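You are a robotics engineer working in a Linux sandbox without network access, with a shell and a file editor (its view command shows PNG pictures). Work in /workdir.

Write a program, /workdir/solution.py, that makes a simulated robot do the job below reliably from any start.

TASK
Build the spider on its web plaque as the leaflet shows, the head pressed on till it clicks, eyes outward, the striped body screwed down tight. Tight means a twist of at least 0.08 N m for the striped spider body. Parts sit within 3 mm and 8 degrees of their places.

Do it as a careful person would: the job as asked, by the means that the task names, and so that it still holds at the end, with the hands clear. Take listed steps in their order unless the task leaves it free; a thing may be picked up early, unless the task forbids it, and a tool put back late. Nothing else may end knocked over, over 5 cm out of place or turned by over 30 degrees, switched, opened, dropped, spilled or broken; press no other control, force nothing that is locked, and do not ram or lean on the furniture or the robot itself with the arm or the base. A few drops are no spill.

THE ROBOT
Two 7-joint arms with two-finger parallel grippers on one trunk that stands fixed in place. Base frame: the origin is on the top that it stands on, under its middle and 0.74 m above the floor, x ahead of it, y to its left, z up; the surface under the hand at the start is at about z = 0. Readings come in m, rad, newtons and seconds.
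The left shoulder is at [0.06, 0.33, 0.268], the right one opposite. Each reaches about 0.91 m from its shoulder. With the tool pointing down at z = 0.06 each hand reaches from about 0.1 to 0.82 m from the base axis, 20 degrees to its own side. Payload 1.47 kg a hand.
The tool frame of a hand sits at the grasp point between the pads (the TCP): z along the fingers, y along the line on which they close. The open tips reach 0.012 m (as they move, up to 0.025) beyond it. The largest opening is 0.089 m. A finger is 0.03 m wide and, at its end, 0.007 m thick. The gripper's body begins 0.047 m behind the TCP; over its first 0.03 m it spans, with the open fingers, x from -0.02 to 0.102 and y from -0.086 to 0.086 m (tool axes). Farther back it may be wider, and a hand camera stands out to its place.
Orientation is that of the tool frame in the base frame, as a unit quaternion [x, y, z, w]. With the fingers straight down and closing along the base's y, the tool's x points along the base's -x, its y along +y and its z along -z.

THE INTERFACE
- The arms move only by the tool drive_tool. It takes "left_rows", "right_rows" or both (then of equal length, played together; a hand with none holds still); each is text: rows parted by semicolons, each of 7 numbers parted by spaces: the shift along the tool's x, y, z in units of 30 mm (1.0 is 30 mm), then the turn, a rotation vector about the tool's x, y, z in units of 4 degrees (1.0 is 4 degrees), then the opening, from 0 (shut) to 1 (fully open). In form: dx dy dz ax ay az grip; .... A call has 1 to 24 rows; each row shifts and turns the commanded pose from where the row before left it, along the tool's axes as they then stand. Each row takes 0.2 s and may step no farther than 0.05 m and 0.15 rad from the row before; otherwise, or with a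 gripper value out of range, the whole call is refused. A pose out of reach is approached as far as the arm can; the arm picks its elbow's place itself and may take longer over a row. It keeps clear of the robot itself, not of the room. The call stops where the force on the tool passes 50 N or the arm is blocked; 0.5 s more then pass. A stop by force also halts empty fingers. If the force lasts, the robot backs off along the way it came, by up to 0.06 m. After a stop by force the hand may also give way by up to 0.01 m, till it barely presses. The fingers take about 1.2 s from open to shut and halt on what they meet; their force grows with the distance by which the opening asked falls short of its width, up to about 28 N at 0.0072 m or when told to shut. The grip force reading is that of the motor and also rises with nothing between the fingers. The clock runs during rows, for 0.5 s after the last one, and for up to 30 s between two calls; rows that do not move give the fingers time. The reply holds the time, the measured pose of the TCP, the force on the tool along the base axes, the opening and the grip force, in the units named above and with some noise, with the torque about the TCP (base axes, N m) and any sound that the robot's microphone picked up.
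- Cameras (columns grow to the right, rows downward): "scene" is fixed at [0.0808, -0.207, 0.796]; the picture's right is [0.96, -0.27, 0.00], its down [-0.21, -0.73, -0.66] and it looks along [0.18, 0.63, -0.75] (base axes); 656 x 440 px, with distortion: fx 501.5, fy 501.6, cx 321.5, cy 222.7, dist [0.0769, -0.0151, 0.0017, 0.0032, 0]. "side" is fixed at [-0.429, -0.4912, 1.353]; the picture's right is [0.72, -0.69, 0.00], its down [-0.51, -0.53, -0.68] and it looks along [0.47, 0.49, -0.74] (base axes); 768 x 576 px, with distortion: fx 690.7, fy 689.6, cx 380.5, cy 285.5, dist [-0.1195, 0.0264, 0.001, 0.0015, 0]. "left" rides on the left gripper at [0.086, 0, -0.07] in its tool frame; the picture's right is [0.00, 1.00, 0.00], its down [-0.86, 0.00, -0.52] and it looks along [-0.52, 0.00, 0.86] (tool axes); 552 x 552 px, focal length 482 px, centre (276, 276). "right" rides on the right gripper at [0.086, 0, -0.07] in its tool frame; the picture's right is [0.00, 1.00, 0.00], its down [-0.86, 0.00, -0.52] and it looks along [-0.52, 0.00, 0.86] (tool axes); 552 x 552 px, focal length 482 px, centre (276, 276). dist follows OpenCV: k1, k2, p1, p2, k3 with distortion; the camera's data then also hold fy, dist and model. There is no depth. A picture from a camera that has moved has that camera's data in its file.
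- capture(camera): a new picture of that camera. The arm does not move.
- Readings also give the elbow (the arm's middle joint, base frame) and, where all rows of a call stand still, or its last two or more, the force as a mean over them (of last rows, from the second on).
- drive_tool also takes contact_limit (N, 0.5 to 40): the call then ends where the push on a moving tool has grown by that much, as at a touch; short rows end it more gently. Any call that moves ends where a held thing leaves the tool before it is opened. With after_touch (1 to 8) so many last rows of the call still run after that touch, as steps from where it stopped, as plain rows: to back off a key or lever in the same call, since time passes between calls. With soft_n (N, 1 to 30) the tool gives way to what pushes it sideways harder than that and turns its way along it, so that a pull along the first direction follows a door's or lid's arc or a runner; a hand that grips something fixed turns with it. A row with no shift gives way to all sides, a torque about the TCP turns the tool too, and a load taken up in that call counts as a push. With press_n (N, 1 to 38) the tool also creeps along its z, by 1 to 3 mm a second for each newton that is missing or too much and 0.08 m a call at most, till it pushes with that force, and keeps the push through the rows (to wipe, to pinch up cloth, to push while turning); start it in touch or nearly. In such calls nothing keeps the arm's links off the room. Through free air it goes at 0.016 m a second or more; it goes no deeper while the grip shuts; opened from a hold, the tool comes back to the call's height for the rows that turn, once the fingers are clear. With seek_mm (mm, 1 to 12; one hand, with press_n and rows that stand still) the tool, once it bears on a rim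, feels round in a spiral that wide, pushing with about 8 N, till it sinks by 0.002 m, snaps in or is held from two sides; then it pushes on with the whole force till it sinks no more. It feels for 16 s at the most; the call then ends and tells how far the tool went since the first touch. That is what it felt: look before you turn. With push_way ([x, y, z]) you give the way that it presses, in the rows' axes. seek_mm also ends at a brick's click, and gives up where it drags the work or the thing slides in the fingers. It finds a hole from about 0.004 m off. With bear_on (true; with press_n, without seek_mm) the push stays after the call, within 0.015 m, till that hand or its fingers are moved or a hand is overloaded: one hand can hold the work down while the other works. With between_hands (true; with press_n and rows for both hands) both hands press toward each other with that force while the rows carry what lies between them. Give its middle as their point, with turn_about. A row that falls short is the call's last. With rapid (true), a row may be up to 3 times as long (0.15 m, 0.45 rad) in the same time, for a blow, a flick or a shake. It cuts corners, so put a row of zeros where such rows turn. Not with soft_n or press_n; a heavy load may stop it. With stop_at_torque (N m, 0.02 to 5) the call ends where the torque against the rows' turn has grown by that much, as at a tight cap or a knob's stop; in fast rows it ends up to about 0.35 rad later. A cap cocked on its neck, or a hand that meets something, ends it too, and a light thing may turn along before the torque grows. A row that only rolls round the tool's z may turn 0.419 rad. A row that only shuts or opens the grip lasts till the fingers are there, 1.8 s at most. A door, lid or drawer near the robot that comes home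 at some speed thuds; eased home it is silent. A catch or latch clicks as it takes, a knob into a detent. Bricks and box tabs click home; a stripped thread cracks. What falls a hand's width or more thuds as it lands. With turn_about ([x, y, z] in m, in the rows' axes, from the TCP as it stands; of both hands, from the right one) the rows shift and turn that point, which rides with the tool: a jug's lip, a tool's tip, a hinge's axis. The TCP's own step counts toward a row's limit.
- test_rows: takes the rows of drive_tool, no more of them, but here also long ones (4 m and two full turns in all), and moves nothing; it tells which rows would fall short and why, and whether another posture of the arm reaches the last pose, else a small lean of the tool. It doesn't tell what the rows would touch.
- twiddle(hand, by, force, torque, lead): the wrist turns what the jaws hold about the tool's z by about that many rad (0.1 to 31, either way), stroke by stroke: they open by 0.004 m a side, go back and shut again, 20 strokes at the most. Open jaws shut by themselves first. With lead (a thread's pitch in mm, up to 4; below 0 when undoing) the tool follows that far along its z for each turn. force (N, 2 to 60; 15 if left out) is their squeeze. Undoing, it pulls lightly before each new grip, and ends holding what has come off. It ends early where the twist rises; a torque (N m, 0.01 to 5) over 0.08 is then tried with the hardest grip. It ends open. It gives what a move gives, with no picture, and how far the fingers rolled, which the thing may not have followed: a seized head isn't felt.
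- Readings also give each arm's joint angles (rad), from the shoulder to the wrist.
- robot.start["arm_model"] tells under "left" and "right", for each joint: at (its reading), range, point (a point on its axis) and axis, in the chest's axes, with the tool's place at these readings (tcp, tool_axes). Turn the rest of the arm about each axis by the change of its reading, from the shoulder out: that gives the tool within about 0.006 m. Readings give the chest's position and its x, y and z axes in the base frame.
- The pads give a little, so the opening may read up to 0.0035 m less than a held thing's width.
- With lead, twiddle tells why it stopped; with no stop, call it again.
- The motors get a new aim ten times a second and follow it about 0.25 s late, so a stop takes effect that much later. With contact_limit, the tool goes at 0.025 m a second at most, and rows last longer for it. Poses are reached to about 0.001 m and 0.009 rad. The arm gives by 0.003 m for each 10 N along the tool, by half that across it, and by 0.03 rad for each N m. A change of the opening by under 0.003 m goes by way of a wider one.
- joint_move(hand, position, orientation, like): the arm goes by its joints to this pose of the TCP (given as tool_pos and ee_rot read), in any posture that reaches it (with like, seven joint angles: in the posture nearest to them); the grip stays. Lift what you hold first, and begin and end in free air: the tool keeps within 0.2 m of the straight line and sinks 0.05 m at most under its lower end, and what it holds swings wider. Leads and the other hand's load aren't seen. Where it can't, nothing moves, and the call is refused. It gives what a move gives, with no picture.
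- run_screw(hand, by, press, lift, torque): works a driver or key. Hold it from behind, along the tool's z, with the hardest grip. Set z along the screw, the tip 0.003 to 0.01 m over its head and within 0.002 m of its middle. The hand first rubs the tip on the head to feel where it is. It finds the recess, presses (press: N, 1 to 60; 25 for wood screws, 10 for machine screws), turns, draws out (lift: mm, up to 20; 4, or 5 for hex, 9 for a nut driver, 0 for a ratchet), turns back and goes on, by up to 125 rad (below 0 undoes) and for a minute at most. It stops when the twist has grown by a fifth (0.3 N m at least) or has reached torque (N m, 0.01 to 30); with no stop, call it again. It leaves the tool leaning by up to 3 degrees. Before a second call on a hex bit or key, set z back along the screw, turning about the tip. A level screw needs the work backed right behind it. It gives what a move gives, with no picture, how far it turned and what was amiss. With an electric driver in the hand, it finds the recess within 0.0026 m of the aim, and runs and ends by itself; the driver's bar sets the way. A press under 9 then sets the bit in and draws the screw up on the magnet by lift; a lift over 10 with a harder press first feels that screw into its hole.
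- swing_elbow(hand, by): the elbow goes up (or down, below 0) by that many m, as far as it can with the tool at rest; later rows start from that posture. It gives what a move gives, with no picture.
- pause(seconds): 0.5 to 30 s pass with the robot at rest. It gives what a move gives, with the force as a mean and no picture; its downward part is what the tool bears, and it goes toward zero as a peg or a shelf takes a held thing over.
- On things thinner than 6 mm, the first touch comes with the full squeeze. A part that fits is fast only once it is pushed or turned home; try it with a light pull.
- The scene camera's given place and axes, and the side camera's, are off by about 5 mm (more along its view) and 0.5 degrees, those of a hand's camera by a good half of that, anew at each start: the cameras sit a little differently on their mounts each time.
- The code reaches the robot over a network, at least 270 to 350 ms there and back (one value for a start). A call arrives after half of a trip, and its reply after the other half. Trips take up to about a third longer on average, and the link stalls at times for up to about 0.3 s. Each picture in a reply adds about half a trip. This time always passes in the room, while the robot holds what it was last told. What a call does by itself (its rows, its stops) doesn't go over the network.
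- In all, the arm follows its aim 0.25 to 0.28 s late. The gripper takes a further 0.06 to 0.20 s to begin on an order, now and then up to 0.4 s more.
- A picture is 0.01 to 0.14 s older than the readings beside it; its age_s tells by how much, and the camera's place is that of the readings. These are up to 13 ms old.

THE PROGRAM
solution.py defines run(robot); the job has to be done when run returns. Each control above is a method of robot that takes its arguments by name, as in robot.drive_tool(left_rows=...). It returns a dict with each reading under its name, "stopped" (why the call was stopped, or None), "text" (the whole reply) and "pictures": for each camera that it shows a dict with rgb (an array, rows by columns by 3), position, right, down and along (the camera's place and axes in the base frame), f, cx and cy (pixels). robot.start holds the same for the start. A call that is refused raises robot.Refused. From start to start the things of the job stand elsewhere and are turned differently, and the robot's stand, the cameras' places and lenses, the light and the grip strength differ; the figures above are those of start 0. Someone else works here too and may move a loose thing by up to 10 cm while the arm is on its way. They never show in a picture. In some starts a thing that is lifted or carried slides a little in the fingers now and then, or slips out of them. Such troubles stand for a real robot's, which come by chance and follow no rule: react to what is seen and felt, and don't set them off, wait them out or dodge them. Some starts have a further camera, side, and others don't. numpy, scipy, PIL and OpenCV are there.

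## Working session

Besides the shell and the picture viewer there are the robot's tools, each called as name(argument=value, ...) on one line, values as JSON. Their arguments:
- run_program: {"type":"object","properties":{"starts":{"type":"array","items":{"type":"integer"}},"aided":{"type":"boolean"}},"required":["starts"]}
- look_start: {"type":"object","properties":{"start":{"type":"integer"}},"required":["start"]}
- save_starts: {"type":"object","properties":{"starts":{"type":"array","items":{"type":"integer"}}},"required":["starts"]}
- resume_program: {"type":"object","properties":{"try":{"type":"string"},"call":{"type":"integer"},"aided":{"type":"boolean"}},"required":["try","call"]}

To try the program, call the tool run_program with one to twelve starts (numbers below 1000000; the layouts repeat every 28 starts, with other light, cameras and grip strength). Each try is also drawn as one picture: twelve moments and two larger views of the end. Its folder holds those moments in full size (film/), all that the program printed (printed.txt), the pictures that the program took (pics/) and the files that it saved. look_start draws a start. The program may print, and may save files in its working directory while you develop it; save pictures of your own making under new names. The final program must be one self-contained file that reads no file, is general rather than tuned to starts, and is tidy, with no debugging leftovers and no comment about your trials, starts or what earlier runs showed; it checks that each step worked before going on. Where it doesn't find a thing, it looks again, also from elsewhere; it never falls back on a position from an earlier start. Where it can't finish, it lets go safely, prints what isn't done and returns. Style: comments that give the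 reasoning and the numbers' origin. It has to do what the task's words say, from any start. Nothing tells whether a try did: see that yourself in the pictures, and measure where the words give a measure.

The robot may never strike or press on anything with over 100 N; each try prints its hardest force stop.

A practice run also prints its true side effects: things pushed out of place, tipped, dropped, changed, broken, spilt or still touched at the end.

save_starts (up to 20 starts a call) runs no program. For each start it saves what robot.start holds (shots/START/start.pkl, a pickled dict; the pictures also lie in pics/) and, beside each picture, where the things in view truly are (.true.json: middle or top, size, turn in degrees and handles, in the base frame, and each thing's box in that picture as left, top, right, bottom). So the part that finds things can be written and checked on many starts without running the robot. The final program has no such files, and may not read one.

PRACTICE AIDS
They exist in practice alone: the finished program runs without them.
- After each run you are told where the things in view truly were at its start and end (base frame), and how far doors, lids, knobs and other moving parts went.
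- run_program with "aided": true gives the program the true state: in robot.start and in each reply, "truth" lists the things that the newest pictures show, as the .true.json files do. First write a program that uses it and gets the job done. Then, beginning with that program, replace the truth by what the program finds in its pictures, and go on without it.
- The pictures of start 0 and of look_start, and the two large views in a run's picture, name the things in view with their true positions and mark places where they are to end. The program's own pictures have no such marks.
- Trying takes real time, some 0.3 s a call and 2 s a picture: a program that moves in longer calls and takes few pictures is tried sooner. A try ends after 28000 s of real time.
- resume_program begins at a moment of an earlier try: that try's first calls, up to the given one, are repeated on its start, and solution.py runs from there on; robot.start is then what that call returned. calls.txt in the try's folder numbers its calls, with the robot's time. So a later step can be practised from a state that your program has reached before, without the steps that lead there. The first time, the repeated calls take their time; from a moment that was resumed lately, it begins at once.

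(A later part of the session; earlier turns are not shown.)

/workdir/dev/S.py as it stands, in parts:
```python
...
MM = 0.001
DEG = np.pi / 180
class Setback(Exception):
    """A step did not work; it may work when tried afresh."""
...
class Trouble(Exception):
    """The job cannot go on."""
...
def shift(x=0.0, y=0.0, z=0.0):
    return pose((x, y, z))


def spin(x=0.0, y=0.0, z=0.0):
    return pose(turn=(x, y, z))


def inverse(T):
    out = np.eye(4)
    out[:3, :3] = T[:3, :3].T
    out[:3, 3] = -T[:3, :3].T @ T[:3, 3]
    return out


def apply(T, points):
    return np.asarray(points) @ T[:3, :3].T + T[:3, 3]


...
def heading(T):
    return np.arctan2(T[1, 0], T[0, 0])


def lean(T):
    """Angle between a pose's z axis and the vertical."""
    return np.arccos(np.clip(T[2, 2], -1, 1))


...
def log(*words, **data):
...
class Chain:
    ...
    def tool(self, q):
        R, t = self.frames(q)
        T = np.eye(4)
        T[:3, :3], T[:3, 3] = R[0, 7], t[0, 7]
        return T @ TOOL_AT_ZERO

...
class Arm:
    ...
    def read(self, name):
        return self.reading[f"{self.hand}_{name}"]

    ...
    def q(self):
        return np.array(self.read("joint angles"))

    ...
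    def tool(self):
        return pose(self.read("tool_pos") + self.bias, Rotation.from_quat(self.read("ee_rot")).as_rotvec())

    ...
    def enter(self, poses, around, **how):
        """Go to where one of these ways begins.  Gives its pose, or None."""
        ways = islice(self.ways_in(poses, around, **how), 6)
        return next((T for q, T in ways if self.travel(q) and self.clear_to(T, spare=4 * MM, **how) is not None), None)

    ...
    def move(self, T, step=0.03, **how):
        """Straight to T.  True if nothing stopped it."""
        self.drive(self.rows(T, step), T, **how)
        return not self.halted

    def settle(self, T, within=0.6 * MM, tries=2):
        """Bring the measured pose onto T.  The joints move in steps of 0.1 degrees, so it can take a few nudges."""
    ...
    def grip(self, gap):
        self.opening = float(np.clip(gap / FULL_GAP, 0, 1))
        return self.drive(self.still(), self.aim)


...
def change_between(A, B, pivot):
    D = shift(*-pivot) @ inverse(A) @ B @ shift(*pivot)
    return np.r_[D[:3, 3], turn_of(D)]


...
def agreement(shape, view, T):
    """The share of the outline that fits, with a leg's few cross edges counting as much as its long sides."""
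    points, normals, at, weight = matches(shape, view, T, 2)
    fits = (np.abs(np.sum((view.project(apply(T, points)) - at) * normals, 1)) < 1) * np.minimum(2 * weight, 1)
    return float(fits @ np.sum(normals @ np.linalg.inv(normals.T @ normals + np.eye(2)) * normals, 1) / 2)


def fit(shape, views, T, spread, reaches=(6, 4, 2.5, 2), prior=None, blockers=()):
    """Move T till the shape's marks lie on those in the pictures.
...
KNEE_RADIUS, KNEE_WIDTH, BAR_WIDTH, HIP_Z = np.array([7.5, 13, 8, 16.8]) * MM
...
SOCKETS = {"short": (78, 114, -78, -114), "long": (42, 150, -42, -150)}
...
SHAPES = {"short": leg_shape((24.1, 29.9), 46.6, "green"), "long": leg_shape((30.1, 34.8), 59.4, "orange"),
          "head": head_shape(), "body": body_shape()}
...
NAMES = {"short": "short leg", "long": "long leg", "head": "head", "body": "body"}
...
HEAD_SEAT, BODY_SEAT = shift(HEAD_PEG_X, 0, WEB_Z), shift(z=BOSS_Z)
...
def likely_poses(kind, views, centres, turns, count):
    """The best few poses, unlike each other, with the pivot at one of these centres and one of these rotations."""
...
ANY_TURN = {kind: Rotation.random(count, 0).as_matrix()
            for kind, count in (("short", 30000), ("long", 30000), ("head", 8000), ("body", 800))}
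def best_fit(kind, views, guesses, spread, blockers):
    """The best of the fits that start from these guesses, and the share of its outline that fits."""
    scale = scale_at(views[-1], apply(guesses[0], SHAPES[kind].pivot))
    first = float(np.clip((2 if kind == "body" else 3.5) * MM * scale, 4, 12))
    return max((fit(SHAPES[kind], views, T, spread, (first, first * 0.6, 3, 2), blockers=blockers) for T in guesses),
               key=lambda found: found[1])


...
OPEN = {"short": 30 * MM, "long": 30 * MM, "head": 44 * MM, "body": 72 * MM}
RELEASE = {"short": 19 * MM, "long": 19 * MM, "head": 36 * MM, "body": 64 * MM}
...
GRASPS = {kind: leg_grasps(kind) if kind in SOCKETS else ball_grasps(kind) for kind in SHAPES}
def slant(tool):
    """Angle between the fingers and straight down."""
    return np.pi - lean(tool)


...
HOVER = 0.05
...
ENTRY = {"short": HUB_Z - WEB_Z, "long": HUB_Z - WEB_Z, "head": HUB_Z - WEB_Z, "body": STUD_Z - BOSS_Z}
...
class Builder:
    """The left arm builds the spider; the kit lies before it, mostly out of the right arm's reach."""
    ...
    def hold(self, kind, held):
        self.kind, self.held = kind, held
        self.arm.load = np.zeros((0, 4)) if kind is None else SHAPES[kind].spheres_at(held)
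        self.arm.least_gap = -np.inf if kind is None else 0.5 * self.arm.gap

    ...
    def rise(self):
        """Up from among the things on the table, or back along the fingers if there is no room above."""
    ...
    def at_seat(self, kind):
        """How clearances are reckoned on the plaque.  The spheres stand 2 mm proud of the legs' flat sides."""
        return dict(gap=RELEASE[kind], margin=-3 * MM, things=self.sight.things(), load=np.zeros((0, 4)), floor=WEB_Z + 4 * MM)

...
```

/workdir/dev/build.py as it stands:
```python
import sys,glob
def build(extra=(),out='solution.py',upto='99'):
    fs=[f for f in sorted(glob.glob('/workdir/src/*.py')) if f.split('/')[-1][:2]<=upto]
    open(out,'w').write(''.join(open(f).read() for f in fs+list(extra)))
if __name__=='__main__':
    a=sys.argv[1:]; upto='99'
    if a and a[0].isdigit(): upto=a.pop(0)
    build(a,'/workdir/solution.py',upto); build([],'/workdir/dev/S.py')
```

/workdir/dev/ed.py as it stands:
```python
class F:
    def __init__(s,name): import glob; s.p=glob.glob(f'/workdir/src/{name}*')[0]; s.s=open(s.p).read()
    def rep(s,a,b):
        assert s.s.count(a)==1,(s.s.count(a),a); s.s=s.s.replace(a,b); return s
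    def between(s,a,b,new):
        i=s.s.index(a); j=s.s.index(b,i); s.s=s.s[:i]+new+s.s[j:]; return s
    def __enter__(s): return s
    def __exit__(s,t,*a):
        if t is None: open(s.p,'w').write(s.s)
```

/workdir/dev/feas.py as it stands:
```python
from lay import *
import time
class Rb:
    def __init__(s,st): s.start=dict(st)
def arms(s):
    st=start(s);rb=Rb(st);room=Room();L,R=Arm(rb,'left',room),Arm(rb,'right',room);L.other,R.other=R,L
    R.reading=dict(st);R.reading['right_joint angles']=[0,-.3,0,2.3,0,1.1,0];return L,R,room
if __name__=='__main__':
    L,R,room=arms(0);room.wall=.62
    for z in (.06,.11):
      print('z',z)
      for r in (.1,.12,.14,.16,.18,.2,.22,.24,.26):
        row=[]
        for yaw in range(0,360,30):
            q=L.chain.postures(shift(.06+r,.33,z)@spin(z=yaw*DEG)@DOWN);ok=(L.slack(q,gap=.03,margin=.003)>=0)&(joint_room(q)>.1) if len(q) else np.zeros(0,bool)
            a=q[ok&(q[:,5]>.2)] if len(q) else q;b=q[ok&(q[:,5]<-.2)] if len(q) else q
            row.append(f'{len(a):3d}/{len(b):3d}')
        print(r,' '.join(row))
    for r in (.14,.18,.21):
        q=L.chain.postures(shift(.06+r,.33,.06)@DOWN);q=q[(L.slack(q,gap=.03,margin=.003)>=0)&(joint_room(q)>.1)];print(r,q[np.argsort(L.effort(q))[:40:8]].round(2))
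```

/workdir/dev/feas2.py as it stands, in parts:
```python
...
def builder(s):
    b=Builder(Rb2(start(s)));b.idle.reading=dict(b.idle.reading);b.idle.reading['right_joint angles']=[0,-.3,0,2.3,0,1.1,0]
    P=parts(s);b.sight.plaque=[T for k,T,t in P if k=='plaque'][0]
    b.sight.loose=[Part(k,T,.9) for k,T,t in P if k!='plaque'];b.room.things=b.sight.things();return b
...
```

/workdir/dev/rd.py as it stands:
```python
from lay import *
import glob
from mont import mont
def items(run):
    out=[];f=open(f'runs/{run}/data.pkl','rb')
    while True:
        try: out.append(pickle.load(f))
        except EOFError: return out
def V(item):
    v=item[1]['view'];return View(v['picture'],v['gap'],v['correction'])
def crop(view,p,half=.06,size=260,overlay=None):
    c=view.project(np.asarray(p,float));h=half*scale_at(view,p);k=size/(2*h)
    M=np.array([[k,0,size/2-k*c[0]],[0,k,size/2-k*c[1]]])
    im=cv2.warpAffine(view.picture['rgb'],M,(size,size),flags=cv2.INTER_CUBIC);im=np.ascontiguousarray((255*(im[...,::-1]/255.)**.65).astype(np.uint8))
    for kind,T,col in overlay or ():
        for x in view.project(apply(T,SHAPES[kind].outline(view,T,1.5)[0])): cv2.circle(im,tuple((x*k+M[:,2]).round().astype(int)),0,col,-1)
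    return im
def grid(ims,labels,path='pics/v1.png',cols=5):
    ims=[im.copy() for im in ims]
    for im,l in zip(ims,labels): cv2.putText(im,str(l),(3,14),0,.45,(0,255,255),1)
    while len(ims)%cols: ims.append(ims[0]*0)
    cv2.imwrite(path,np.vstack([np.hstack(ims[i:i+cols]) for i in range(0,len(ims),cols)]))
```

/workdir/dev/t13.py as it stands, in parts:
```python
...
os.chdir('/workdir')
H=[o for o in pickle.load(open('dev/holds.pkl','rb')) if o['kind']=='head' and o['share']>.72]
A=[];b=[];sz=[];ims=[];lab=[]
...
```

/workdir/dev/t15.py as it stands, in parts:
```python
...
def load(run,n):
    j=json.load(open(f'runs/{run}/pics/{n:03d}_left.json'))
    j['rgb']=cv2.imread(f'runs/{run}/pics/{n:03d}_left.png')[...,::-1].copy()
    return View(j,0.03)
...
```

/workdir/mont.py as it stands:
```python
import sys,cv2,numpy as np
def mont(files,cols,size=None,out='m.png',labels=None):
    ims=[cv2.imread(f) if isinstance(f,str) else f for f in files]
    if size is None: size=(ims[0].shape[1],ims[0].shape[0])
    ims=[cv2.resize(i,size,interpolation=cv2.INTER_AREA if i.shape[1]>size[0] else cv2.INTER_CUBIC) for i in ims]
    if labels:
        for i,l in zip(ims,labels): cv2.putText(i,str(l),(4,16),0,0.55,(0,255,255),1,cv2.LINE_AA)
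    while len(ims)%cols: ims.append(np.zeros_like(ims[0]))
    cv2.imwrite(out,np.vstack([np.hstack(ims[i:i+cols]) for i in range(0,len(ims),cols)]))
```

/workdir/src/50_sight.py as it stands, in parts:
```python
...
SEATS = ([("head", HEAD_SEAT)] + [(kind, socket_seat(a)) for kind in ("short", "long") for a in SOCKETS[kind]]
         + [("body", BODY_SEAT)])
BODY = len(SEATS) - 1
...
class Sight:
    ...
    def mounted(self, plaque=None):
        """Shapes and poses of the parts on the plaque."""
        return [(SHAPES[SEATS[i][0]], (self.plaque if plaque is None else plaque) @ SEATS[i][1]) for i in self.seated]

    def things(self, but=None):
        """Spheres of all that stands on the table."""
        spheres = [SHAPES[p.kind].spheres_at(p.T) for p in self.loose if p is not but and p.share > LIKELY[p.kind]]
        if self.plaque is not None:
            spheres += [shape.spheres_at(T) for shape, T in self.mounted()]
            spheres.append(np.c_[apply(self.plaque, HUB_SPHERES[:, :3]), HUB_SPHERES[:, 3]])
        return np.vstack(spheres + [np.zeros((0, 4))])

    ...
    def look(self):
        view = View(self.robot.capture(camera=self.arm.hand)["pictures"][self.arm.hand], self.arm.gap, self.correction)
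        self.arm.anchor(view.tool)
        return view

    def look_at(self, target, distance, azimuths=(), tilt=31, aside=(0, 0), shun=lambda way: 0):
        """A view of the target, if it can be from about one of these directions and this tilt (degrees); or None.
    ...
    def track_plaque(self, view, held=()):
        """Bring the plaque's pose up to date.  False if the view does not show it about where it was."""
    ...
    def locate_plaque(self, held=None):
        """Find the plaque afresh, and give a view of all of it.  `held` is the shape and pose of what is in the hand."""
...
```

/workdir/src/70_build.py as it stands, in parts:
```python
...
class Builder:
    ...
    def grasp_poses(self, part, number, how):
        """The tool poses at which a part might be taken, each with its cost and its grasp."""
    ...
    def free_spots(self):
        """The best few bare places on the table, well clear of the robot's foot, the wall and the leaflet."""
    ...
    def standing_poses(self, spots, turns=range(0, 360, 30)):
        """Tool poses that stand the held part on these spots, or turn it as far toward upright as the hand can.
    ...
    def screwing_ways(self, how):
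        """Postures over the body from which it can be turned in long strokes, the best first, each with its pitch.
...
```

```bash
cd /workdir && python3 dev/build.py && cat > dev/t17.py <<'E'
from rd import *
H=[o for o in pickle.load(open('dev/holds.pkl','rb')) if o['kind']=='head']
pickle.dump(H,open('dev/holds_head.pkl','wb'))
ims=[];labs=[]
for o in H:
    v=V((0,o));behind=(v.tool[:3,0]@o['T'][:3,0])<-.5
    if behind and lean(o['T'])<.5 and o['first']:
        ims.append(crop(v,apply(o['T'],SHAPES['head'].pivot),.024,260,[('head',o['T'],(0,255,0))]));labs.append(f"{o['run']} {o['n']} ck {None if o['ck'] is None else o['ck'][5]}")
print(len(H),len(ims));grid(ims[:15],labs[:15])
for o in H:
    if o['ck'] is not None:
        v=V((0,o));print(o['run'],'behind' if (v.tool[:3,0]@o['T'][:3,0])<-.5 else 'front',(change_between(o['prior'],o['T'],SHAPES['head'].pivot)*np.r_[[1000]*3,[1/DEG]*3]).round(1),round(o['share'],2),o['ck'].round(1),o['shut'])
E
python3 dev/t17.py
```

```text
82 8
023_start12 front [-0.9  0.2 -0.4 -0.2  1.   0.6] 0.81 [-0.4  0.3 -1.8  0.8 -0.4 -0.8] [-0.  -0.2 -0.3 -0.3  0.   0.2]
023_start15 front [-1.   0.2 -0.9 -0.1  1.2 -0.2] 0.84 [-0.  -0.4 -1.3 -1.3 -1.6  1.1] [-0.3  0.2 -0.1  0.2 -0.  -0.1]
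023_start3 front [-0.  -0.1 -0.   0.4  1.5 -0.6] 0.82 [-0.5 -0.1 -1.8 -0.6 -0.1  0.6] [-0.2  0.7 -0.4  0.  -0.1  0.1]
023_start5 front [-1.9 -0.1 -0.2  0.5  0.3 -0.3] 0.77 [-0.5 -0.  -2.   0.  -0.3  1. ] [ 0.5 -0.2  1.  -0.   0.1  0.1]
024_start1 front [-0.3 -0.1  0.5 -0.2  1.4  0.1] 0.76 [ 0.  -0.1 -1.6 -0.6 -2.5  0.2] [-0.7  0.7  0.2 -0.1 -0.1  0.2]
024_start12 front [-1.4  0.3 -1.7 -0.2  0.1  0.2] 0.8 [-0.6  0.1 -2.   0.2 -0.1 -0.4] [ 0.1  0.  -0.4  0.  -0.  -0.2]
024_start17 front [ 0.3 -0.   1.7 -0.1  1.3 -0.3] 0.78 [-0.2 -0.2 -1.7 -0.6 -0.9  0.8] [ 0.1 -0.3 -1.   0.2  0.1 -0.1]
024_start5 front [-2.  -0.2  0.1  0.2  0.  -0.1] 0.77 [-0.2 -0.  -1.6 -0.1 -0.7  1. ] [0.8 0.  1.4 0.1 0.  0.2]
024_start8 front [ 2.  -0.1  2.5 -0.2  0.1  0.1] 0.96 [-0.4  0.  -1.9 -0.2 -1.  -0.2] [-0.3  0.3 -0.6  0.1 -0.1  0. ]
025_start0 front [ 0.1 -0.1  0.4 -1.   1.1  0.7] 0.85 [-0.7  0.  -1.9  0.2 -1.3 -0.5] [-0.1  0.9 -0.  -0.1  0.1 -0.1]
025_start13 front [ -0.1  -0.2   1.5  -0.7   1.2 -11.6] 0.86 [-0.3 -0.3 -1.8 -0.5 -1.6 -0.4] [-0.6  0.   0.   0.2 -0.1  0.1]
025_start4 front [-0.4 -0.4 -0.2  0.1  1.6 -0.5] 0.84 [ 1.2 -0.4 -0.5 -1.7 -5.   0.8] [-0.2  0.1 -0.1 -0.1  0.2  0. ]
025_start9 front [-1.1 -0.  -0.3 -0.2  0.2  0.2] 0.83 [ 1.4 -0.3 -0.2 -1.  -4.8  0.9] [ 0.6 -0.6 -0.5  0.2  0.3 -0.1]
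026_start30 behind [-0.6  0.   0.6 -0.7  7.3  1.3] 0.78 [ 0.8 -0.  -0.5 -2.4 -1.4  9.1] [-0.1  0.6 -0.3 -0.   0.1 -0.1]
026_start31 front [-1.2 -0.1  0.5  0.9  1.1 -0.9] 0.81 [-0.6  0.  -2.  -0.1 -0.4  1.6] [-0.3 -0.3  1.6  0.   0.1  0.2]
026_start32 front [-0.1 -0.  -0.6 -0.4  2.4  0.2] 0.83 [ 0.6 -0.2 -1.1 -0.8 -4.3  0.1] [-1.1  0.  -0.3  0.2  0.1  0. ]
026_start34 behind [-0.6 -0.1  0.4  0.   0.9  1.4] 0.89 [ 0.8 -0.1 -0.6 -0.7  0.1  0.2] [ 0.5  0.2 -0.8 -0.2  0.1 -0.1]
026_start35 front [-1.8 -1.1 -0.  -0.6  1.3 -0.4] 0.65 [ 1.4 -0.4 -0.2 -2.2 -5.6  5.3] [ 0.  -0.5  0.1  0.2  0.1  0.2]
026_start37 front [-0.8 -0.4 -0.6 -0.3  1.3  0.3] 0.78 [ 1.2 -0.7 -0.5 -2.5 -5.2  1.5] [-0.1 -0.5 -0.5 -0.1  0.3 -0.2]
026_start38 front [-0.2 -0.2 -0.2 -0.3  0.2  1.1] 0.86 [ 0.8 -0.4 -0.8 -1.4 -4.   0.5] [-0.1 -0.1  0.  -0.1  0.2 -0. ]
026_start39 front [-1.2 -0.5  0.9  0.1  0.9  1.2] 0.83 [ 1.2 -0.5 -0.3 -1.9 -4.3  0.9] [ 0.6  0.   0.7  0.  -0.1  0.1]
026_start40 front [-0.4  0.2 -1.1  0.4  0.3 -0.1] 0.82 [-0.5  0.  -1.9 -0.  -0.   1.1] [-0.4 -0.8 -0.4 -0.1  0.1  0.2]
026_start41 behind [ 1.2  0.1 -1.  -0.8 14.5  1.4] 0.72 [ 0.8 -0.  -0.5  0.3 -3.9 -0.5] [ 0.2 -0.5 -0.1  0.2  0.1  0.2]
026_start43 front [-0.4 -0.2 -0.8  0.3  1.2 -0. ] 0.81 [ 0.2 -0.3 -0.9 -0.4 -1.5  0.7] [-0.2  0.5 -0.6 -0.5 -0.1 -0. ]
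026_start54 front [-1.3  0.1 -0.9  0.2  1.1 -0.1] 0.91 [ 0.2 -0.3 -0.9 -0.6 -1.3  1. ] [ 0.3 -0.5 -0.2  0.   0.2 -0.2]
```

View /workdir/pics/v1.png

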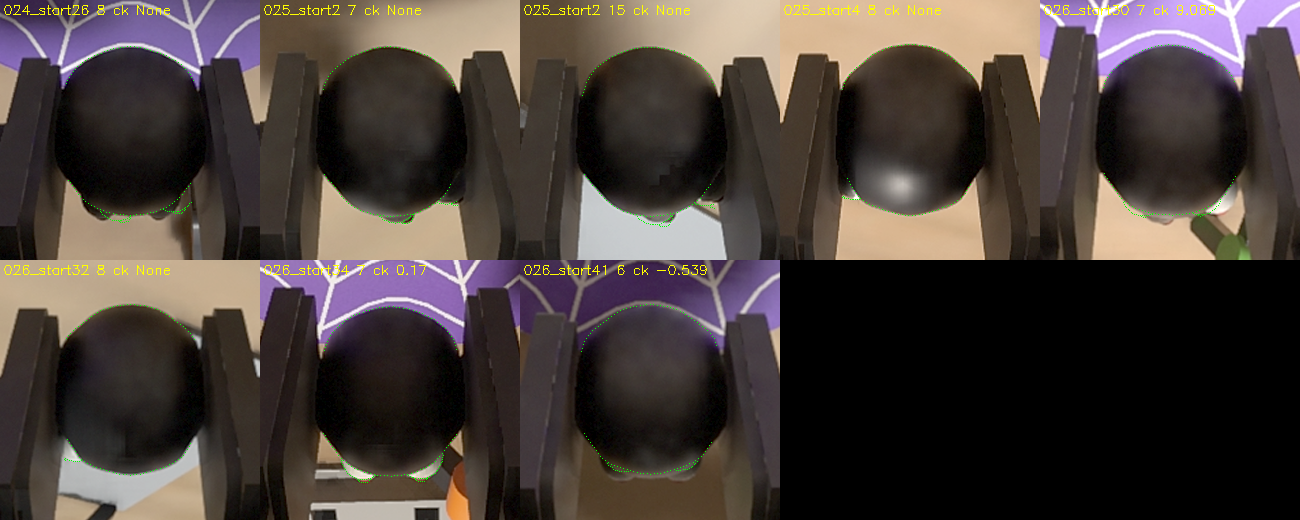

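```bash
cd /workdir/dev && python3 - <<'E'
from ed import F
with F('40') as f:
    f.s+='''

def fit_held(kind, view, held):
    """The pose of the part in the fingers, which were last known to hold it so, and how well the picture agrees."""
    shape, centre = SHAPES[kind], shift(*apply(held, SHAPES[kind].pivot))

    def attempt(change, spread, reaches):
        T = fit(shape, [view], view.tool @ centre @ change @ inverse(centre) @ held, spread, reaches)[0]
        return T, agreement(shape, view, T)

    # A ball turns in the fingers as they shut.  From behind, though, the head shows next to nothing of how it leans.
    pitch = 0.1 if kind == "body" or kind == "head" and held[0, 0] > 0 else 0.03
    best = attempt(np.eye(4), [.002, .001, .002, .02, pitch, .1 if kind == "head" else .02], (9, 6, 4, 2.5, 2))
    if best[1] > 0.75:
        return best
    # It has slid.  With the pads flat on its sides, a leg can only move and turn between them.
    flat = kind in SOCKETS and abs(held[1, 1]) > 0.9 and min(abs(view.gap - w) for w in (KNEE_WIDTH, BAR_WIDTH)) < 1.3 * MM
    spread = [.004, .001, .004, .02, .2, .02] if flat else [.004] * 3 + [.15] * 3
    rolls = (0,) if flat or kind not in SOCKETS else (0, -0.35, 0.35)
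    others = [attempt(shift(x * MM, 0, z * MM) @ spin(a, b), spread, (12, 7, 3, 2))
              for x, z, a, b in product((-4, 4), (0, 5), rolls, (-0.3, 0, 0.3))]
    others += [attempt(spin(y=b), spread, (24, 12, 6, 3, 2)) for b in (-0.15, 0, 0.15)]
    if kind == "head":
        others += [attempt(inverse(centre) @ inverse(view.tool) @ T @ inverse(held) @ centre, spread, (6, 3, 2)) for T in
                   likely_poses(kind, [view], apply(view.tool, centre[None, :3, 3]), ANY_TURN[kind], 3)]
    return max([best] + [(T, share - 0.1) for T, share in others], key=lambda found: found[1])
'''
    f.rep('''    def attempt(change, spread, reaches):
        T = fit(shape, [view], view.tool @ centre @ change @ inverse(centre) @ held, spread, reaches)[0]
        return T, agreement(shape, view, T)
''','''    def slid(x=0.0, z=0.0, roll=0.0, pitch=0.0):
        return view.tool @ centre @ shift(x, 0, z) @ spin(roll, pitch) @ inverse(centre) @ held

    def attempt(guess, spread, reaches):
        T = fit(shape, [view], guess, spread, reaches)[0]
        return T, agreement(shape, view, T)
''')
    f.rep('''    pitch = 0.1 if kind == "body" or kind == "head" and held[0, 0] > 0 else 0.03
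    best = attempt(np.eye(4), [.002, .001, .002, .02, pitch,''','''    leeway = 0.1 if kind == "body" or kind == "head" and held[0, 0] > 0 else 0.03
    best = attempt(slid(), [.002, .001, .002, .02, leeway,''')
    f.between('    others = [attempt(shift(x * MM','    return max([best]','''    others = [attempt(slid(*way), spread, (12, 7, 3, 2)) for way in product((-.004, .004), (0, .005), rolls, (-0.3, 0, 0.3))]
    others += [attempt(slid(pitch=pitch), spread, (24, 12, 6, 3, 2)) for pitch in (-0.15, 0, 0.15)]
    if kind == "head":
        guesses = likely_poses(kind, [view], (view.tool @ centre)[None, :3, 3], ANY_TURN[kind], 3)
        others += [attempt(T, spread, (6, 3, 2)) for T in guesses]
''')
with F('70') as f:
    f.between('        shape, T = SHAPES[self.kind], view.tool @ self.held\n','    def rise(self)','''        T, share = fit_held(self.kind, view, self.held)
        log("hold", self.kind, change_between(view.tool @ self.held, T, SHAPES[self.kind].pivot) * np.r_[[1000] * 3, [1 / DEG] * 3], share, self.arm.gap, view=view, kind=self.kind, T=T)
        if share < 0.3:
            self.refusals += 1
            raise Setback("it does not sit in the fingers as it should")
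        self.hold(self.kind, inverse(view.tool) @ T)

''')
    f.rep('''        self.hold(kind, inverse(grasp.held))
''','''        self.hold(kind, inverse(arm.tool) @ T @ inverse(grasp.held) if False else inverse(arm.tool) @ T @ inverse(grasp.held))
''')
    f.rep('''inverse(arm.tool) @ T @ inverse(grasp.held) if False else inverse(arm.tool) @ T @ inverse(grasp.held))
''','''shift(*(inverse(arm.tool) @ T)[:3, 3] * [1, 0, 1]) @ inverse(grasp.held))      # the pads centre it
''')
E
cd .. && python3 dev/build.py && cat > dev/t18.py <<'E'
from rd import *
import os,time
os.chdir('/workdir')
H=pickle.load(open('dev/holds.pkl','rb'))[int(sys.argv[1])::2]
for o in H:
    v=V((0,o));sh=SHAPES[o['kind']];held=inverse(v.tool)@o['prior']
    if o['shut'] is not None: held=shift(*-o['shut'][:3]*[1,0,1]/1000)@held
    t=time.time();T,s=fit_held(o['kind'],v,held);t=time.time()-t
    d=change_between(o['T'],T,np.zeros(3))*np.r_[[1000]*3,[1/DEG]*3]
    if s<.7 or np.linalg.norm(d[:2])>1.5: print(o['run'],o['n'],o['kind'],'old',round(o['share'],2),'new',round(s,2),'d',d.round(1),'low',o['low'],'pushed',o['pushed'],'t',round(t,1))
print(len(H))
E
(python3 dev/t18.py 0 > /tmp/a0 & python3 dev/t18.py 1 > /tmp/a1; wait); sort /tmp/a0 /tmp/a1 | cut -c1-150
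```

```text
023_start12 39 long old 0.82 new 0.76 d [-5.   0.1  4.4 -0.2  9.2 -0.3] low 7.088 pushed None t 1.7
023_start15 36 short old 0.43 new 0.9 d [ 4.7 -1.1 -4.   1.7 -3.5 -8.9] low 15.088 pushed 2.188 t 0.1
023_start3 59 long old 0.94 new 0.98 d [ 2.7 -0.  -2.1 -0.  -5.2  0.1] low 13.916 pushed 1.516 t 0.1
023_start5 21 short old 0.51 new 0.89 d [ 17.5   0.8  -7.8  -4.7 -39.7   8.1] low None pushed None t 0.1
023_start5 23 short old 0.95 new 0.7 d [-3.5  0.3  5.7  1.6 23.  -0.3] low None pushed None t 2.0
023_start5 26 short old 0.51 new 0.9 d [ 1.8  0.   0.2 -1.6  7.1  8.3] low 9.28 pushed None t 0.1
023_start5 29 short old 0.7 new 0.65 d [-0.1 -0.1  0.4 -0.8 -1.3 -2. ] low None pushed None t 2.0
023_start5 8 head old 0.77 new 0.68 d [ 0.1 -0.2  0.5 -0.3  0.7  0.4] low 5.424 pushed -4.576 t 2.4
024_start12 102 long old 0.71 new 0.86 d [ -1.5  15.   11.7  16.1  11.9 -15.6] low None pushed None t 0.1
024_start12 39 long old 0.23 new 0.46 d [ 0.4 19.2  6.6 32.1  4.  -6.5] low None pushed None t 5.0
024_start12 40 long old 0.25 new 0.53 d [-3.  18.7 14.2 30.6 -7.8 -2.7] low None pushed None t 5.0
024_start12 41 long old 0.38 new 0.52 d [-2.5  5.3  3.  15.4  2.2  7.1] low None pushed None t 4.9
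024_start17 34 short old 0.75 new 0.91 d [ 4.4 -0.4 -3.  -0.8 -8.7 -0.4] low 14.266 pushed 2.266 t 0.1
024_start17 59 long old 0.87 new 0.92 d [ 2.7 -0.1 -2.1 -0.2 -5.2 -0.1] low 13.69 pushed 0.39 t 0.1
024_start26 8 head old 0.65 new 0.57 d [ -0.7   0.1  -1.1   1.3  10.3 -14. ] low None pushed None t 2.0
024_start8 46 long old 0.76 new 0.94 d [ 5.8 -0.3 -4.3 -0.6 -8.6 -0.3] low 15.855 pushed 3.355 t 0.1
025_start13 25 head old 0.54 new 0.53 d [ 0.4  0.1  0.1 -0.1 -2.2 -0.8] low None pushed None t 2.1
025_start2 22 head old 0.6 new 0.65 d [-0.1  0.1  0.1  0.3  0.5  0.1] low None pushed None t 1.9
025_start4 16 head old 0.69 new 0.65 d [-0.8 -0.1  0.5 -0.   1.6  0.8] low None pushed None t 2.2
025_start4 27 head old 0.7 new 0.67 d [ -0.2  -0.1   0.3  -0.1   0.4 -11.3] low None pushed None t 2.0
025_start4 31 head old 0.73 new 0.7 d [-0.1 -0.   0.  -0.   0.2 -0.7] low None pushed None t 2.4
025_start4 42 head old 0.71 new 0.68 d [-0.1 -0.2  0.2 -0.  -0.5  0.2] low None pushed None t 2.4
025_start4 64 head old 0.6 new 0.6 d [-0.9  0.  -0.1  0.   3.8  0.1] low None pushed None t 2.3
025_start9 15 head old 0.7 new 0.58 d [-1.3 -0.2  0.  -1.4  6.6 -0.9] low None pushed None t 1.9
025_start9 19 head old 0.79 new 0.68 d [-2.1  0.5  0.9  0.1  6.3 -2.7] low None pushed None t 2.0
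025_start9 24 head old 0.64 new 0.56 d [-0.3  0.1 -0.5 -0.5  1.5  0.5] low None pushed None t 1.8
026_start30 20 head old 0.78 new 0.68 d [-0.2  0.  -0.1  0.1  0.2 -0.1] low None pushed None t 2.5
026_start30 7 head old 0.78 new 0.67 d [ 0.4  0.1  0.8  0.  -6.4  7.1] low 7.614 pushed 3.314 t 2.1
026_start32 72 long old 0.96 new 0.81 d [-1.7  0.2  1.5  0.6  3.4  0.4] low -0.483 pushed -0.883 t 2.2
026_start34 20 short old 0.45 new 0.89 d [-8.4  0.6 10.1  0.5 13.7 -0.6] low 9.472 pushed 0.672 t 0.1
026_start35 18 head old 0.69 new 0.69 d [ 0.   0.   0.   0.   0.1 -0. ] low 6.307 pushed None t 2.8
026_start35 6 head old 0.66 new 0.67 d [-0.1  0.  -0.   0.1  0.1 -0. ] low 6.276 pushed None t 2.7
026_start37 46 long old 0.89 new 0.95 d [ 2.5 -0.2 -2.  -0.6 -5.5 -0.4] low 3.102 pushed 2.902 t 0.1
026_start37 52 long old 0.81 new 0.85 d [-1.9  0.1 -1.4  0.3  3.5 -0. ] low 11.811 pushed None t 2.0
026_start39 16 head old 0.31 new 0.39 d [ -0.8 -12.4  10.1 -83.5   0.2   1.4] low None pushed None t 2.5
026_start39 17 head old 0.32 new 0.66 d [ -0.2 -13.5  13.7 -92.6   0.3   2.7] low None pushed None t 2.4
026_start39 18 head old 0.44 new 0.83 d [  1.2 -12.5   9.5 -70.2 -32.1 -32.3] low None pushed None t 2.4
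026_start39 23 head old 0.55 new 0.44 d [-0.1  0.5 -0.4 -1.6  0.8  1.5] low None pushed None t 2.1
026_start41 43 long old 0.9 new 0.89 d [ 4.8 -0.1 -3.5 -0.3 -6.8 -0. ] low 14.4 pushed 2.0 t 0.1
026_start41 49 long old 0.56 new 0.89 d [ 3.7 -0.1 -2.8 -0.1 -6.7  0.1] low 14.274 pushed 2.474 t 0.1
026_start41 6 head old 0.72 new 0.57 d [ 0.  -0.  -0.  -0.   0.   0.2] low 5.265 pushed -0.135 t 2.1
026_start43 15 short old 0.49 new 0.68 d [-2.6  0.3 -5.2  0.5  6.2  0.2] low None pushed None t 1.9
026_start43 38 short old 0.66 new 0.64 d [  1.2  -0.   -8.1  -0.1 -15.2   0.4] low 10.567 pushed None t 1.9
134
134
```

```bash
cd /workdir/dev && python3 - <<'E'
from ed import F
with F('70') as f:
    f.between('        if kind != "body":\n            self.check(sight.look(), [number])','    # Screwing the body down','''        if kind == "head":
            self.clicked = clicked
            self.straighten()
        elif kind != "body":
            self.check(sight.look(), [number])

    def seat_error(self, view, number):
        """How far the part is off this seat, along and about its own axes, and the share of its outline that fits."""
        sight, (kind, seat) = self.sight, SEATS[number]
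        if view is None or not sight.track_plaque(view):
            view = sight.locate_plaque()
        others = [m for i, m in zip(sight.seated, sight.mounted()) if i != number]
        guesses = [sight.plaque @ seat @ spin(z=a * DEG) for a in ((0, -9, 9) if kind == "head" else (0,))]
        T, share = best_fit(kind, [view], guesses, [.0015] * 3 + [.03, .03, .1], others)
        off = change_between(sight.plaque @ seat, T, SHAPES[kind].pivot)
        log("check", number, off * np.r_[[1000] * 3, [1 / DEG] * 3], share, view=view, kind=kind, T=T)
        return off, share

    def check(self, view, numbers):
        """See that these parts sit in their places.  Any that do not, and that can come off, count as loose again."""
        sight = self.sight
        for number in numbers:
            kind, seat = SEATS[number]
            for attempt in range(3):
                place = sight.plaque @ seat @ shift(*SHAPES[kind].pivot)
                own = sight.look_at(place[:3, 3], 0.2, (heading(place) + 0.3 + 1.9 * attempt,)) if attempt else view
                off, share = self.seat_error(own, number)
                # A little inside the 3 mm and 8 degrees that are allowed.
                if share > 0.4 and np.linalg.norm(off[:3]) < 2.6 * MM and np.linalg.norm(off[3:]) < 7 * DEG:
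                    break
            else:
                if BODY in sight.seated:
                    raise Trouble(f"the {NAMES[kind]} does not sit in its place")
                if kind != "head" or not self.clicked:
                    sight.seated.remove(number)
                    self.lost = place[:3, 3]

    def straighten(self):
        """See that the head's eyes look outward.  It has play on its peg, so it can be turned where it sits."""
        arm, sight = self.arm, self.sight
        for _ in range(3):
            seat = sight.plaque @ HEAD_SEAT
            view = sight.look_at(apply(seat, SHAPES["head"].pivot), 0.18, (heading(seat) + np.pi,))
            off, share = self.seat_error(view, 0)
            if share < 0.4 or abs(off[5]) < 4 * DEG or not self.clicked:
                break
            crooked = sight.plaque @ HEAD_SEAT @ spin(z=off[5])
            # The head has facets, and the pads hold it best on two of them.
            poses = [(4 * slant(T), T) for T in (crooked @ grasp.at for grasp in GRASPS["head"] if grasp.direct)]
            T = arm.enter(poses, over, **self.at_seat("head"))
            if T is None:
                break
            if arm.move(T, step=0.01, contact_limit=4):
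                arm.settle(T)
                arm.grip(0)
                arm.move(crooked @ spin(z=-off[5]) @ inverse(crooked) @ arm.aim)
                log("straightened", off[5] / DEG, arm.gap, arm.force, arm.read("ft_torque"))
                arm.grip(RELEASE["head"])
            arm.move(shift(z=HOVER) @ arm.tool, step=0.01)
        self.check(view, [0])

''')
    f.rep('''        self.legs_checked = self.tight = False
''','''        self.clicked = self.legs_checked = self.tight = False
''')
with F('60') as f:
    f.rep("{180: 0, 0: 1.5}","{180: 0, 0: 2.5}")
E
cd .. && cat > dev/x_crook.py <<'E'


_seat_poses = Builder.seat_poses
_line_up = Builder.line_up
def line_up(self, number):
    h = self.held
    T = _line_up(self, number)
    seat = self.sight.plaque @ HEAD_SEAT
    T = seat @ spin(z=(9 if self.arm.q[6] > 0 else -9) * DEG) @ inverse(seat) @ T
    self.arm.settle(shift(z=ENTRY["head"] + 3 * MM) @ T, tries=3)
    return T
Builder.line_up = line_up
_step = Builder.step
def step(self):
    if 0 in self.sight.seated: raise Trouble("test over")
    _step(self)
Builder.step = step
E
python3 dev/build.py dev/x_crook.py && sed -n 1,40p dev/feas2.py
```

```text
# offline: best way to take every part near the column/wall in each layout, from true poses
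from feas import *
import S,time
S.log=lambda *a,**k:None
class Rb2(Rb):
    class Refused(Exception): pass
def builder(s):
    b=Builder(Rb2(start(s)));b.idle.reading=dict(b.idle.reading);b.idle.reading['right_joint angles']=[0,-.3,0,2.3,0,1.1,0]
    P=parts(s);b.sight.plaque=[T for k,T,t in P if k=='plaque'][0]
    b.sight.loose=[Part(k,T,.9) for k,T,t in P if k!='plaque'];b.room.things=b.sight.things();return b
if __name__=='__main__':
  for s in map(int,sys.argv[1:]):
    b=builder(s);arm=b.arm;sight=b.sight;o=[]
    for part in sight.loose:
        v=part.centre[:2]-[.06,.33];r=np.hypot(*v);kind=part.kind
        if r>.15 and b.room.wall-part.centre[1]>.1 and b.room.free(part.centre[None])[0]>.08: continue
        number=[k for k,_ in SEATS].index(kind);t0=time.time()
        for opening, margin in ((OPEN[kind], 2.5 * MM), (RELEASE[kind] + 3 * MM, -2 * MM)):
            how=dict(gap=opening,margin=margin,things=sight.things(but=part),floor=2.5*MM-margin)
            poses=b.grasp_poses(part,number,how)
            w=next(arm.ways_in([p[:2] for p in poses],back_and_up,**how),None)
            if w: break
        if w:
            c,T,g=next(p for p in poses if p[1] is w[1]);roll=gap_between(g.at,g.held)[1]/DEG
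            o.append(f"{kind} r{r*1000:.0f} f{b.room.free(part.centre[None])[0]*1000:.0f}: c{np.min(c):.0f}{'D' if g.direct else '-'} w{g.width*1000:.0f} sl{slant(T)/DEG:.0f} ro{roll:.0f} q6{w[0][5]:.1f}{' tight' if margin<0 else ''} {time.time()-t0:.0f}s")
        else: o.append(f"{kind} r{r*1000:.0f} f{b.room.free(part.centre[None])[0]*1000:.0f}: NONE({len(poses)})")
    print(s,' | '.join(o),flush=True)
```

```bash
cd /workdir && sed -i '/The head has facets, and the pads/d' src/70_build.py && python3 dev/build.py dev/x_crook.py && cat > dev/smoke.py <<'E'
from feas2 import *
b=builder(4);sight=b.sight;arm=b.arm
sight.bare[:]=True
for kind in SHAPES:
    part=[p for p in sight.loose if p.kind==kind][0];number=[k for k,_ in SEATS].index(kind)
    how=dict(gap=OPEN[kind],margin=2.5*MM,things=sight.things(but=part),floor=0)
    poses=b.grasp_poses(part,number,how);c,T,g=min(poses,key=lambda p:np.min(p[0]))
    b.kind,b.held=kind,inverse(g.held);sp=b.standing_poses(b.free_spots());print(kind,len(poses),c,len(sp))
    b.kind=None
print(len(b.screwing_ways(dict(b.at_seat("body"),things=np.zeros((0,4)),margin=5*MM))))
E
python3 dev/smoke.py
```

```text
short 228 [0.081 4.399] 72
long 84 [2.551 7.986] 72
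head 18 [4.987 9.297] 216
body 463 [0.34  5.074] 72
3
```

run_program(starts=[30,32,34])

```text
start 30: the simulator could not run this start; take another

start 32: the simulator could not run this start; take another

start 34: the simulator could not run this start; take another
```

```bash
cd /workdir; ls runs | tail -5; df -h /workdir /tmp | cat; du -sh runs; free -m | cat; python3 -c "import ast;ast.parse(open('solution.py').read());print('parses')"
```

```text
026_start39
026_start40
026_start41
026_start43
026_start54
Filesystem      Size  Used Avail Use% Mounted on
/dev/vda        252G  5.6G   76G   7% /
/dev/vda        252G  5.6G   76G   7% /
3.7G	runs
               total        used        free      shared  buff/cache   available
Mem:            3987         345        3459          13         410        3642
Swap:              0           0           0
parses
```

run_program(starts=[58,60])

```text
start 58: the program ran to its end; ended at 304 s after 154 calls; force stops 0; side effects: none; picture: runs/028_start58/film.png
truly, at the start (base frame, m): web plaque middle [0.323, 0.295, 0.02], turned -87.0 degrees; long spider leg middle [0.324, 0.504, 0.023], turned 99.0 degrees; long spider leg middle [0.283, 0.59, 0.021], turned -9.0 degrees; long spider leg middle [0.435, 0.542, 0.021], turned 132.0 degrees; short spider leg middle [0.254, 0.007, 0.019], turned -15.0 degrees; short spider leg middle [0.177, 0.263, 0.019], turned 153.0 degrees; short spider leg middle [0.433, 0.14, 0.019], turned -159.0 degrees; short spider leg middle [0.457, 0.388, 0.019], turned 60.0 degrees; spider head middle [0.157, 0.422, 0.014], turned -51.0 degrees; striped spider body middle [0.443, 0.032, 0.021], turned -83.0 degrees; flat skeleton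 foot middle [0.41, -0.07, 0.006], turned -93.0 degrees; upper arm bone middle [0.41, -0.125, 0.006], turned -97.0 degrees; shin bone middle [0.33, -0.07, 0.006], turned -76.0 degrees; short leg holder middle [0.29, 0.136, 0.007], turned -90.0 degrees; flat skeleton hand middle [0.33, -0.125, 0.006], turned -96.0 degrees; long leg holder middle [0.312, 0.459, 0.007], turned 90.0 degrees
truly, at the end (base frame, m): web plaque middle [0.312, 0.293, 0.02], turned -87.0 degrees; long spider leg middle [0.324, 0.504, 0.023], turned 99.0 degrees; long spider leg middle [0.283, 0.59, 0.021], turned -9.0 degrees; long spider leg middle [0.435, 0.542, 0.021], turned 132.0 degrees; short spider leg middle [0.254, 0.007, 0.019], turned -15.0 degrees; short spider leg middle [0.177, 0.263, 0.019], turned 153.0 degrees; short spider leg middle [0.433, 0.14, 0.019], turned -159.0 degrees; short spider leg middle [0.457, 0.388, 0.019], turned 60.0 degrees; spider head middle [0.264, 0.291, 0.022], turned -88.0 degrees; striped spider body middle [0.443, 0.032, 0.021], turned -83.0 degrees; short leg holder middle [0.29, 0.136, 0.007], turned -90.0 degrees; long leg holder middle [0.312, 0.459, 0.007], turned 90.0 degrees; spider leaflet middle [0.604, 0.376, 0.133], turned -94.0 degrees; coffin plaque middle [0.34, -0.26, 0.01], turned -90.0 degrees; forearm bone middle [0.245, -0.07, 0.006], turned -77.0 degrees; shin bone middle [0.33, -0.07, 0.006], turned -76.0 degrees
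Not done: test over.  Not in place: short leg, short leg, short leg, short leg, long leg, long leg, long leg, long leg, body.  The body is not tight.

start 60: the program ran to its end; ended at 125 s after 63 calls; force stops 0; side effects: none; picture: runs/028_start60/film.png
truly, at the start (base frame, m): web plaque middle [0.332, 0.215, 0.02], turned -91.0 degrees; long spider leg middle [0.183, 0.367, 0.021], turned -94.0 degrees; long spider leg middle [0.147, 0.205, 0.021], turned 146.0 degrees; long spider leg middle [0.462, 0.432, 0.021], turned 31.0 degrees; long spider leg middle [0.288, 0.419, 0.023], turned 159.0 degrees; short spider leg middle [0.184, -0.006, 0.021], turned -73.0 degrees; short spider leg middle [0.421, -0.053, 0.019], turned 105.0 degrees; short spider leg middle [0.163, 0.129, 0.019], turned -102.0 degrees; short spider leg middle [0.475, 0.223, 0.019], turned 0.0 degrees; spider head middle [0.272, 0.487, 0.014], turned 151.0 degrees; striped spider body middle [0.461, 0.023, 0.021], turned 166.0 degrees; short leg holder middle [0.259, -0.001, 0.007], turned -92.0 degrees; long leg holder middle [0.307, 0.378, 0.007], turned 90.0 degrees; spider leaflet middle [0.62, 0.292, 0.133], turned -88.0 degrees; flat skeleton foot middle [0.41, -0.17, 0.006], turned -93.0 degrees; shin bone middle [0.33, -0.17, 0.006], turned -76.0 degrees
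truly, at the end (base frame, m): web plaque middle [0.332, 0.216, 0.02], turned -91.0 degrees; long spider leg middle [0.183, 0.367, 0.021], turned -94.0 degrees; long spider leg middle [0.147, 0.205, 0.021], turned 146.0 degrees; long spider leg middle [0.462, 0.432, 0.021], turned 31.0 degrees; long spider leg middle [0.288, 0.419, 0.023], turned 159.0 degrees; short spider leg middle [0.184, -0.006, 0.021], turned -73.0 degrees; short spider leg middle [0.421, -0.053, 0.019], turned 105.0 degrees; short spider leg middle [0.163, 0.129, 0.019], turned -102.0 degrees; short spider leg middle [0.475, 0.223, 0.019], turned 0.0 degrees; spider head middle [0.284, 0.217, 0.022], turned -91.0 degrees; striped spider body middle [0.461, 0.023, 0.021], turned 166.0 degrees; long leg holder middle [0.307, 0.378, 0.007], turned 90.0 degrees; short leg holder middle [0.259, -0.001, 0.007], turned -92.0 degrees; spider leaflet middle [0.62, 0.292, 0.133], turned -88.0 degrees; coffin plaque middle [0.34, -0.36, 0.01], turned -90.0 degrees; flat skeleton hand middle [0.33, -0.225, 0.006], turned -96.0 degrees
Not done: test over.  Not in place: short leg, short leg, short leg, short leg, long leg, long leg, long leg, long leg, body.  The body is not tight.
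```

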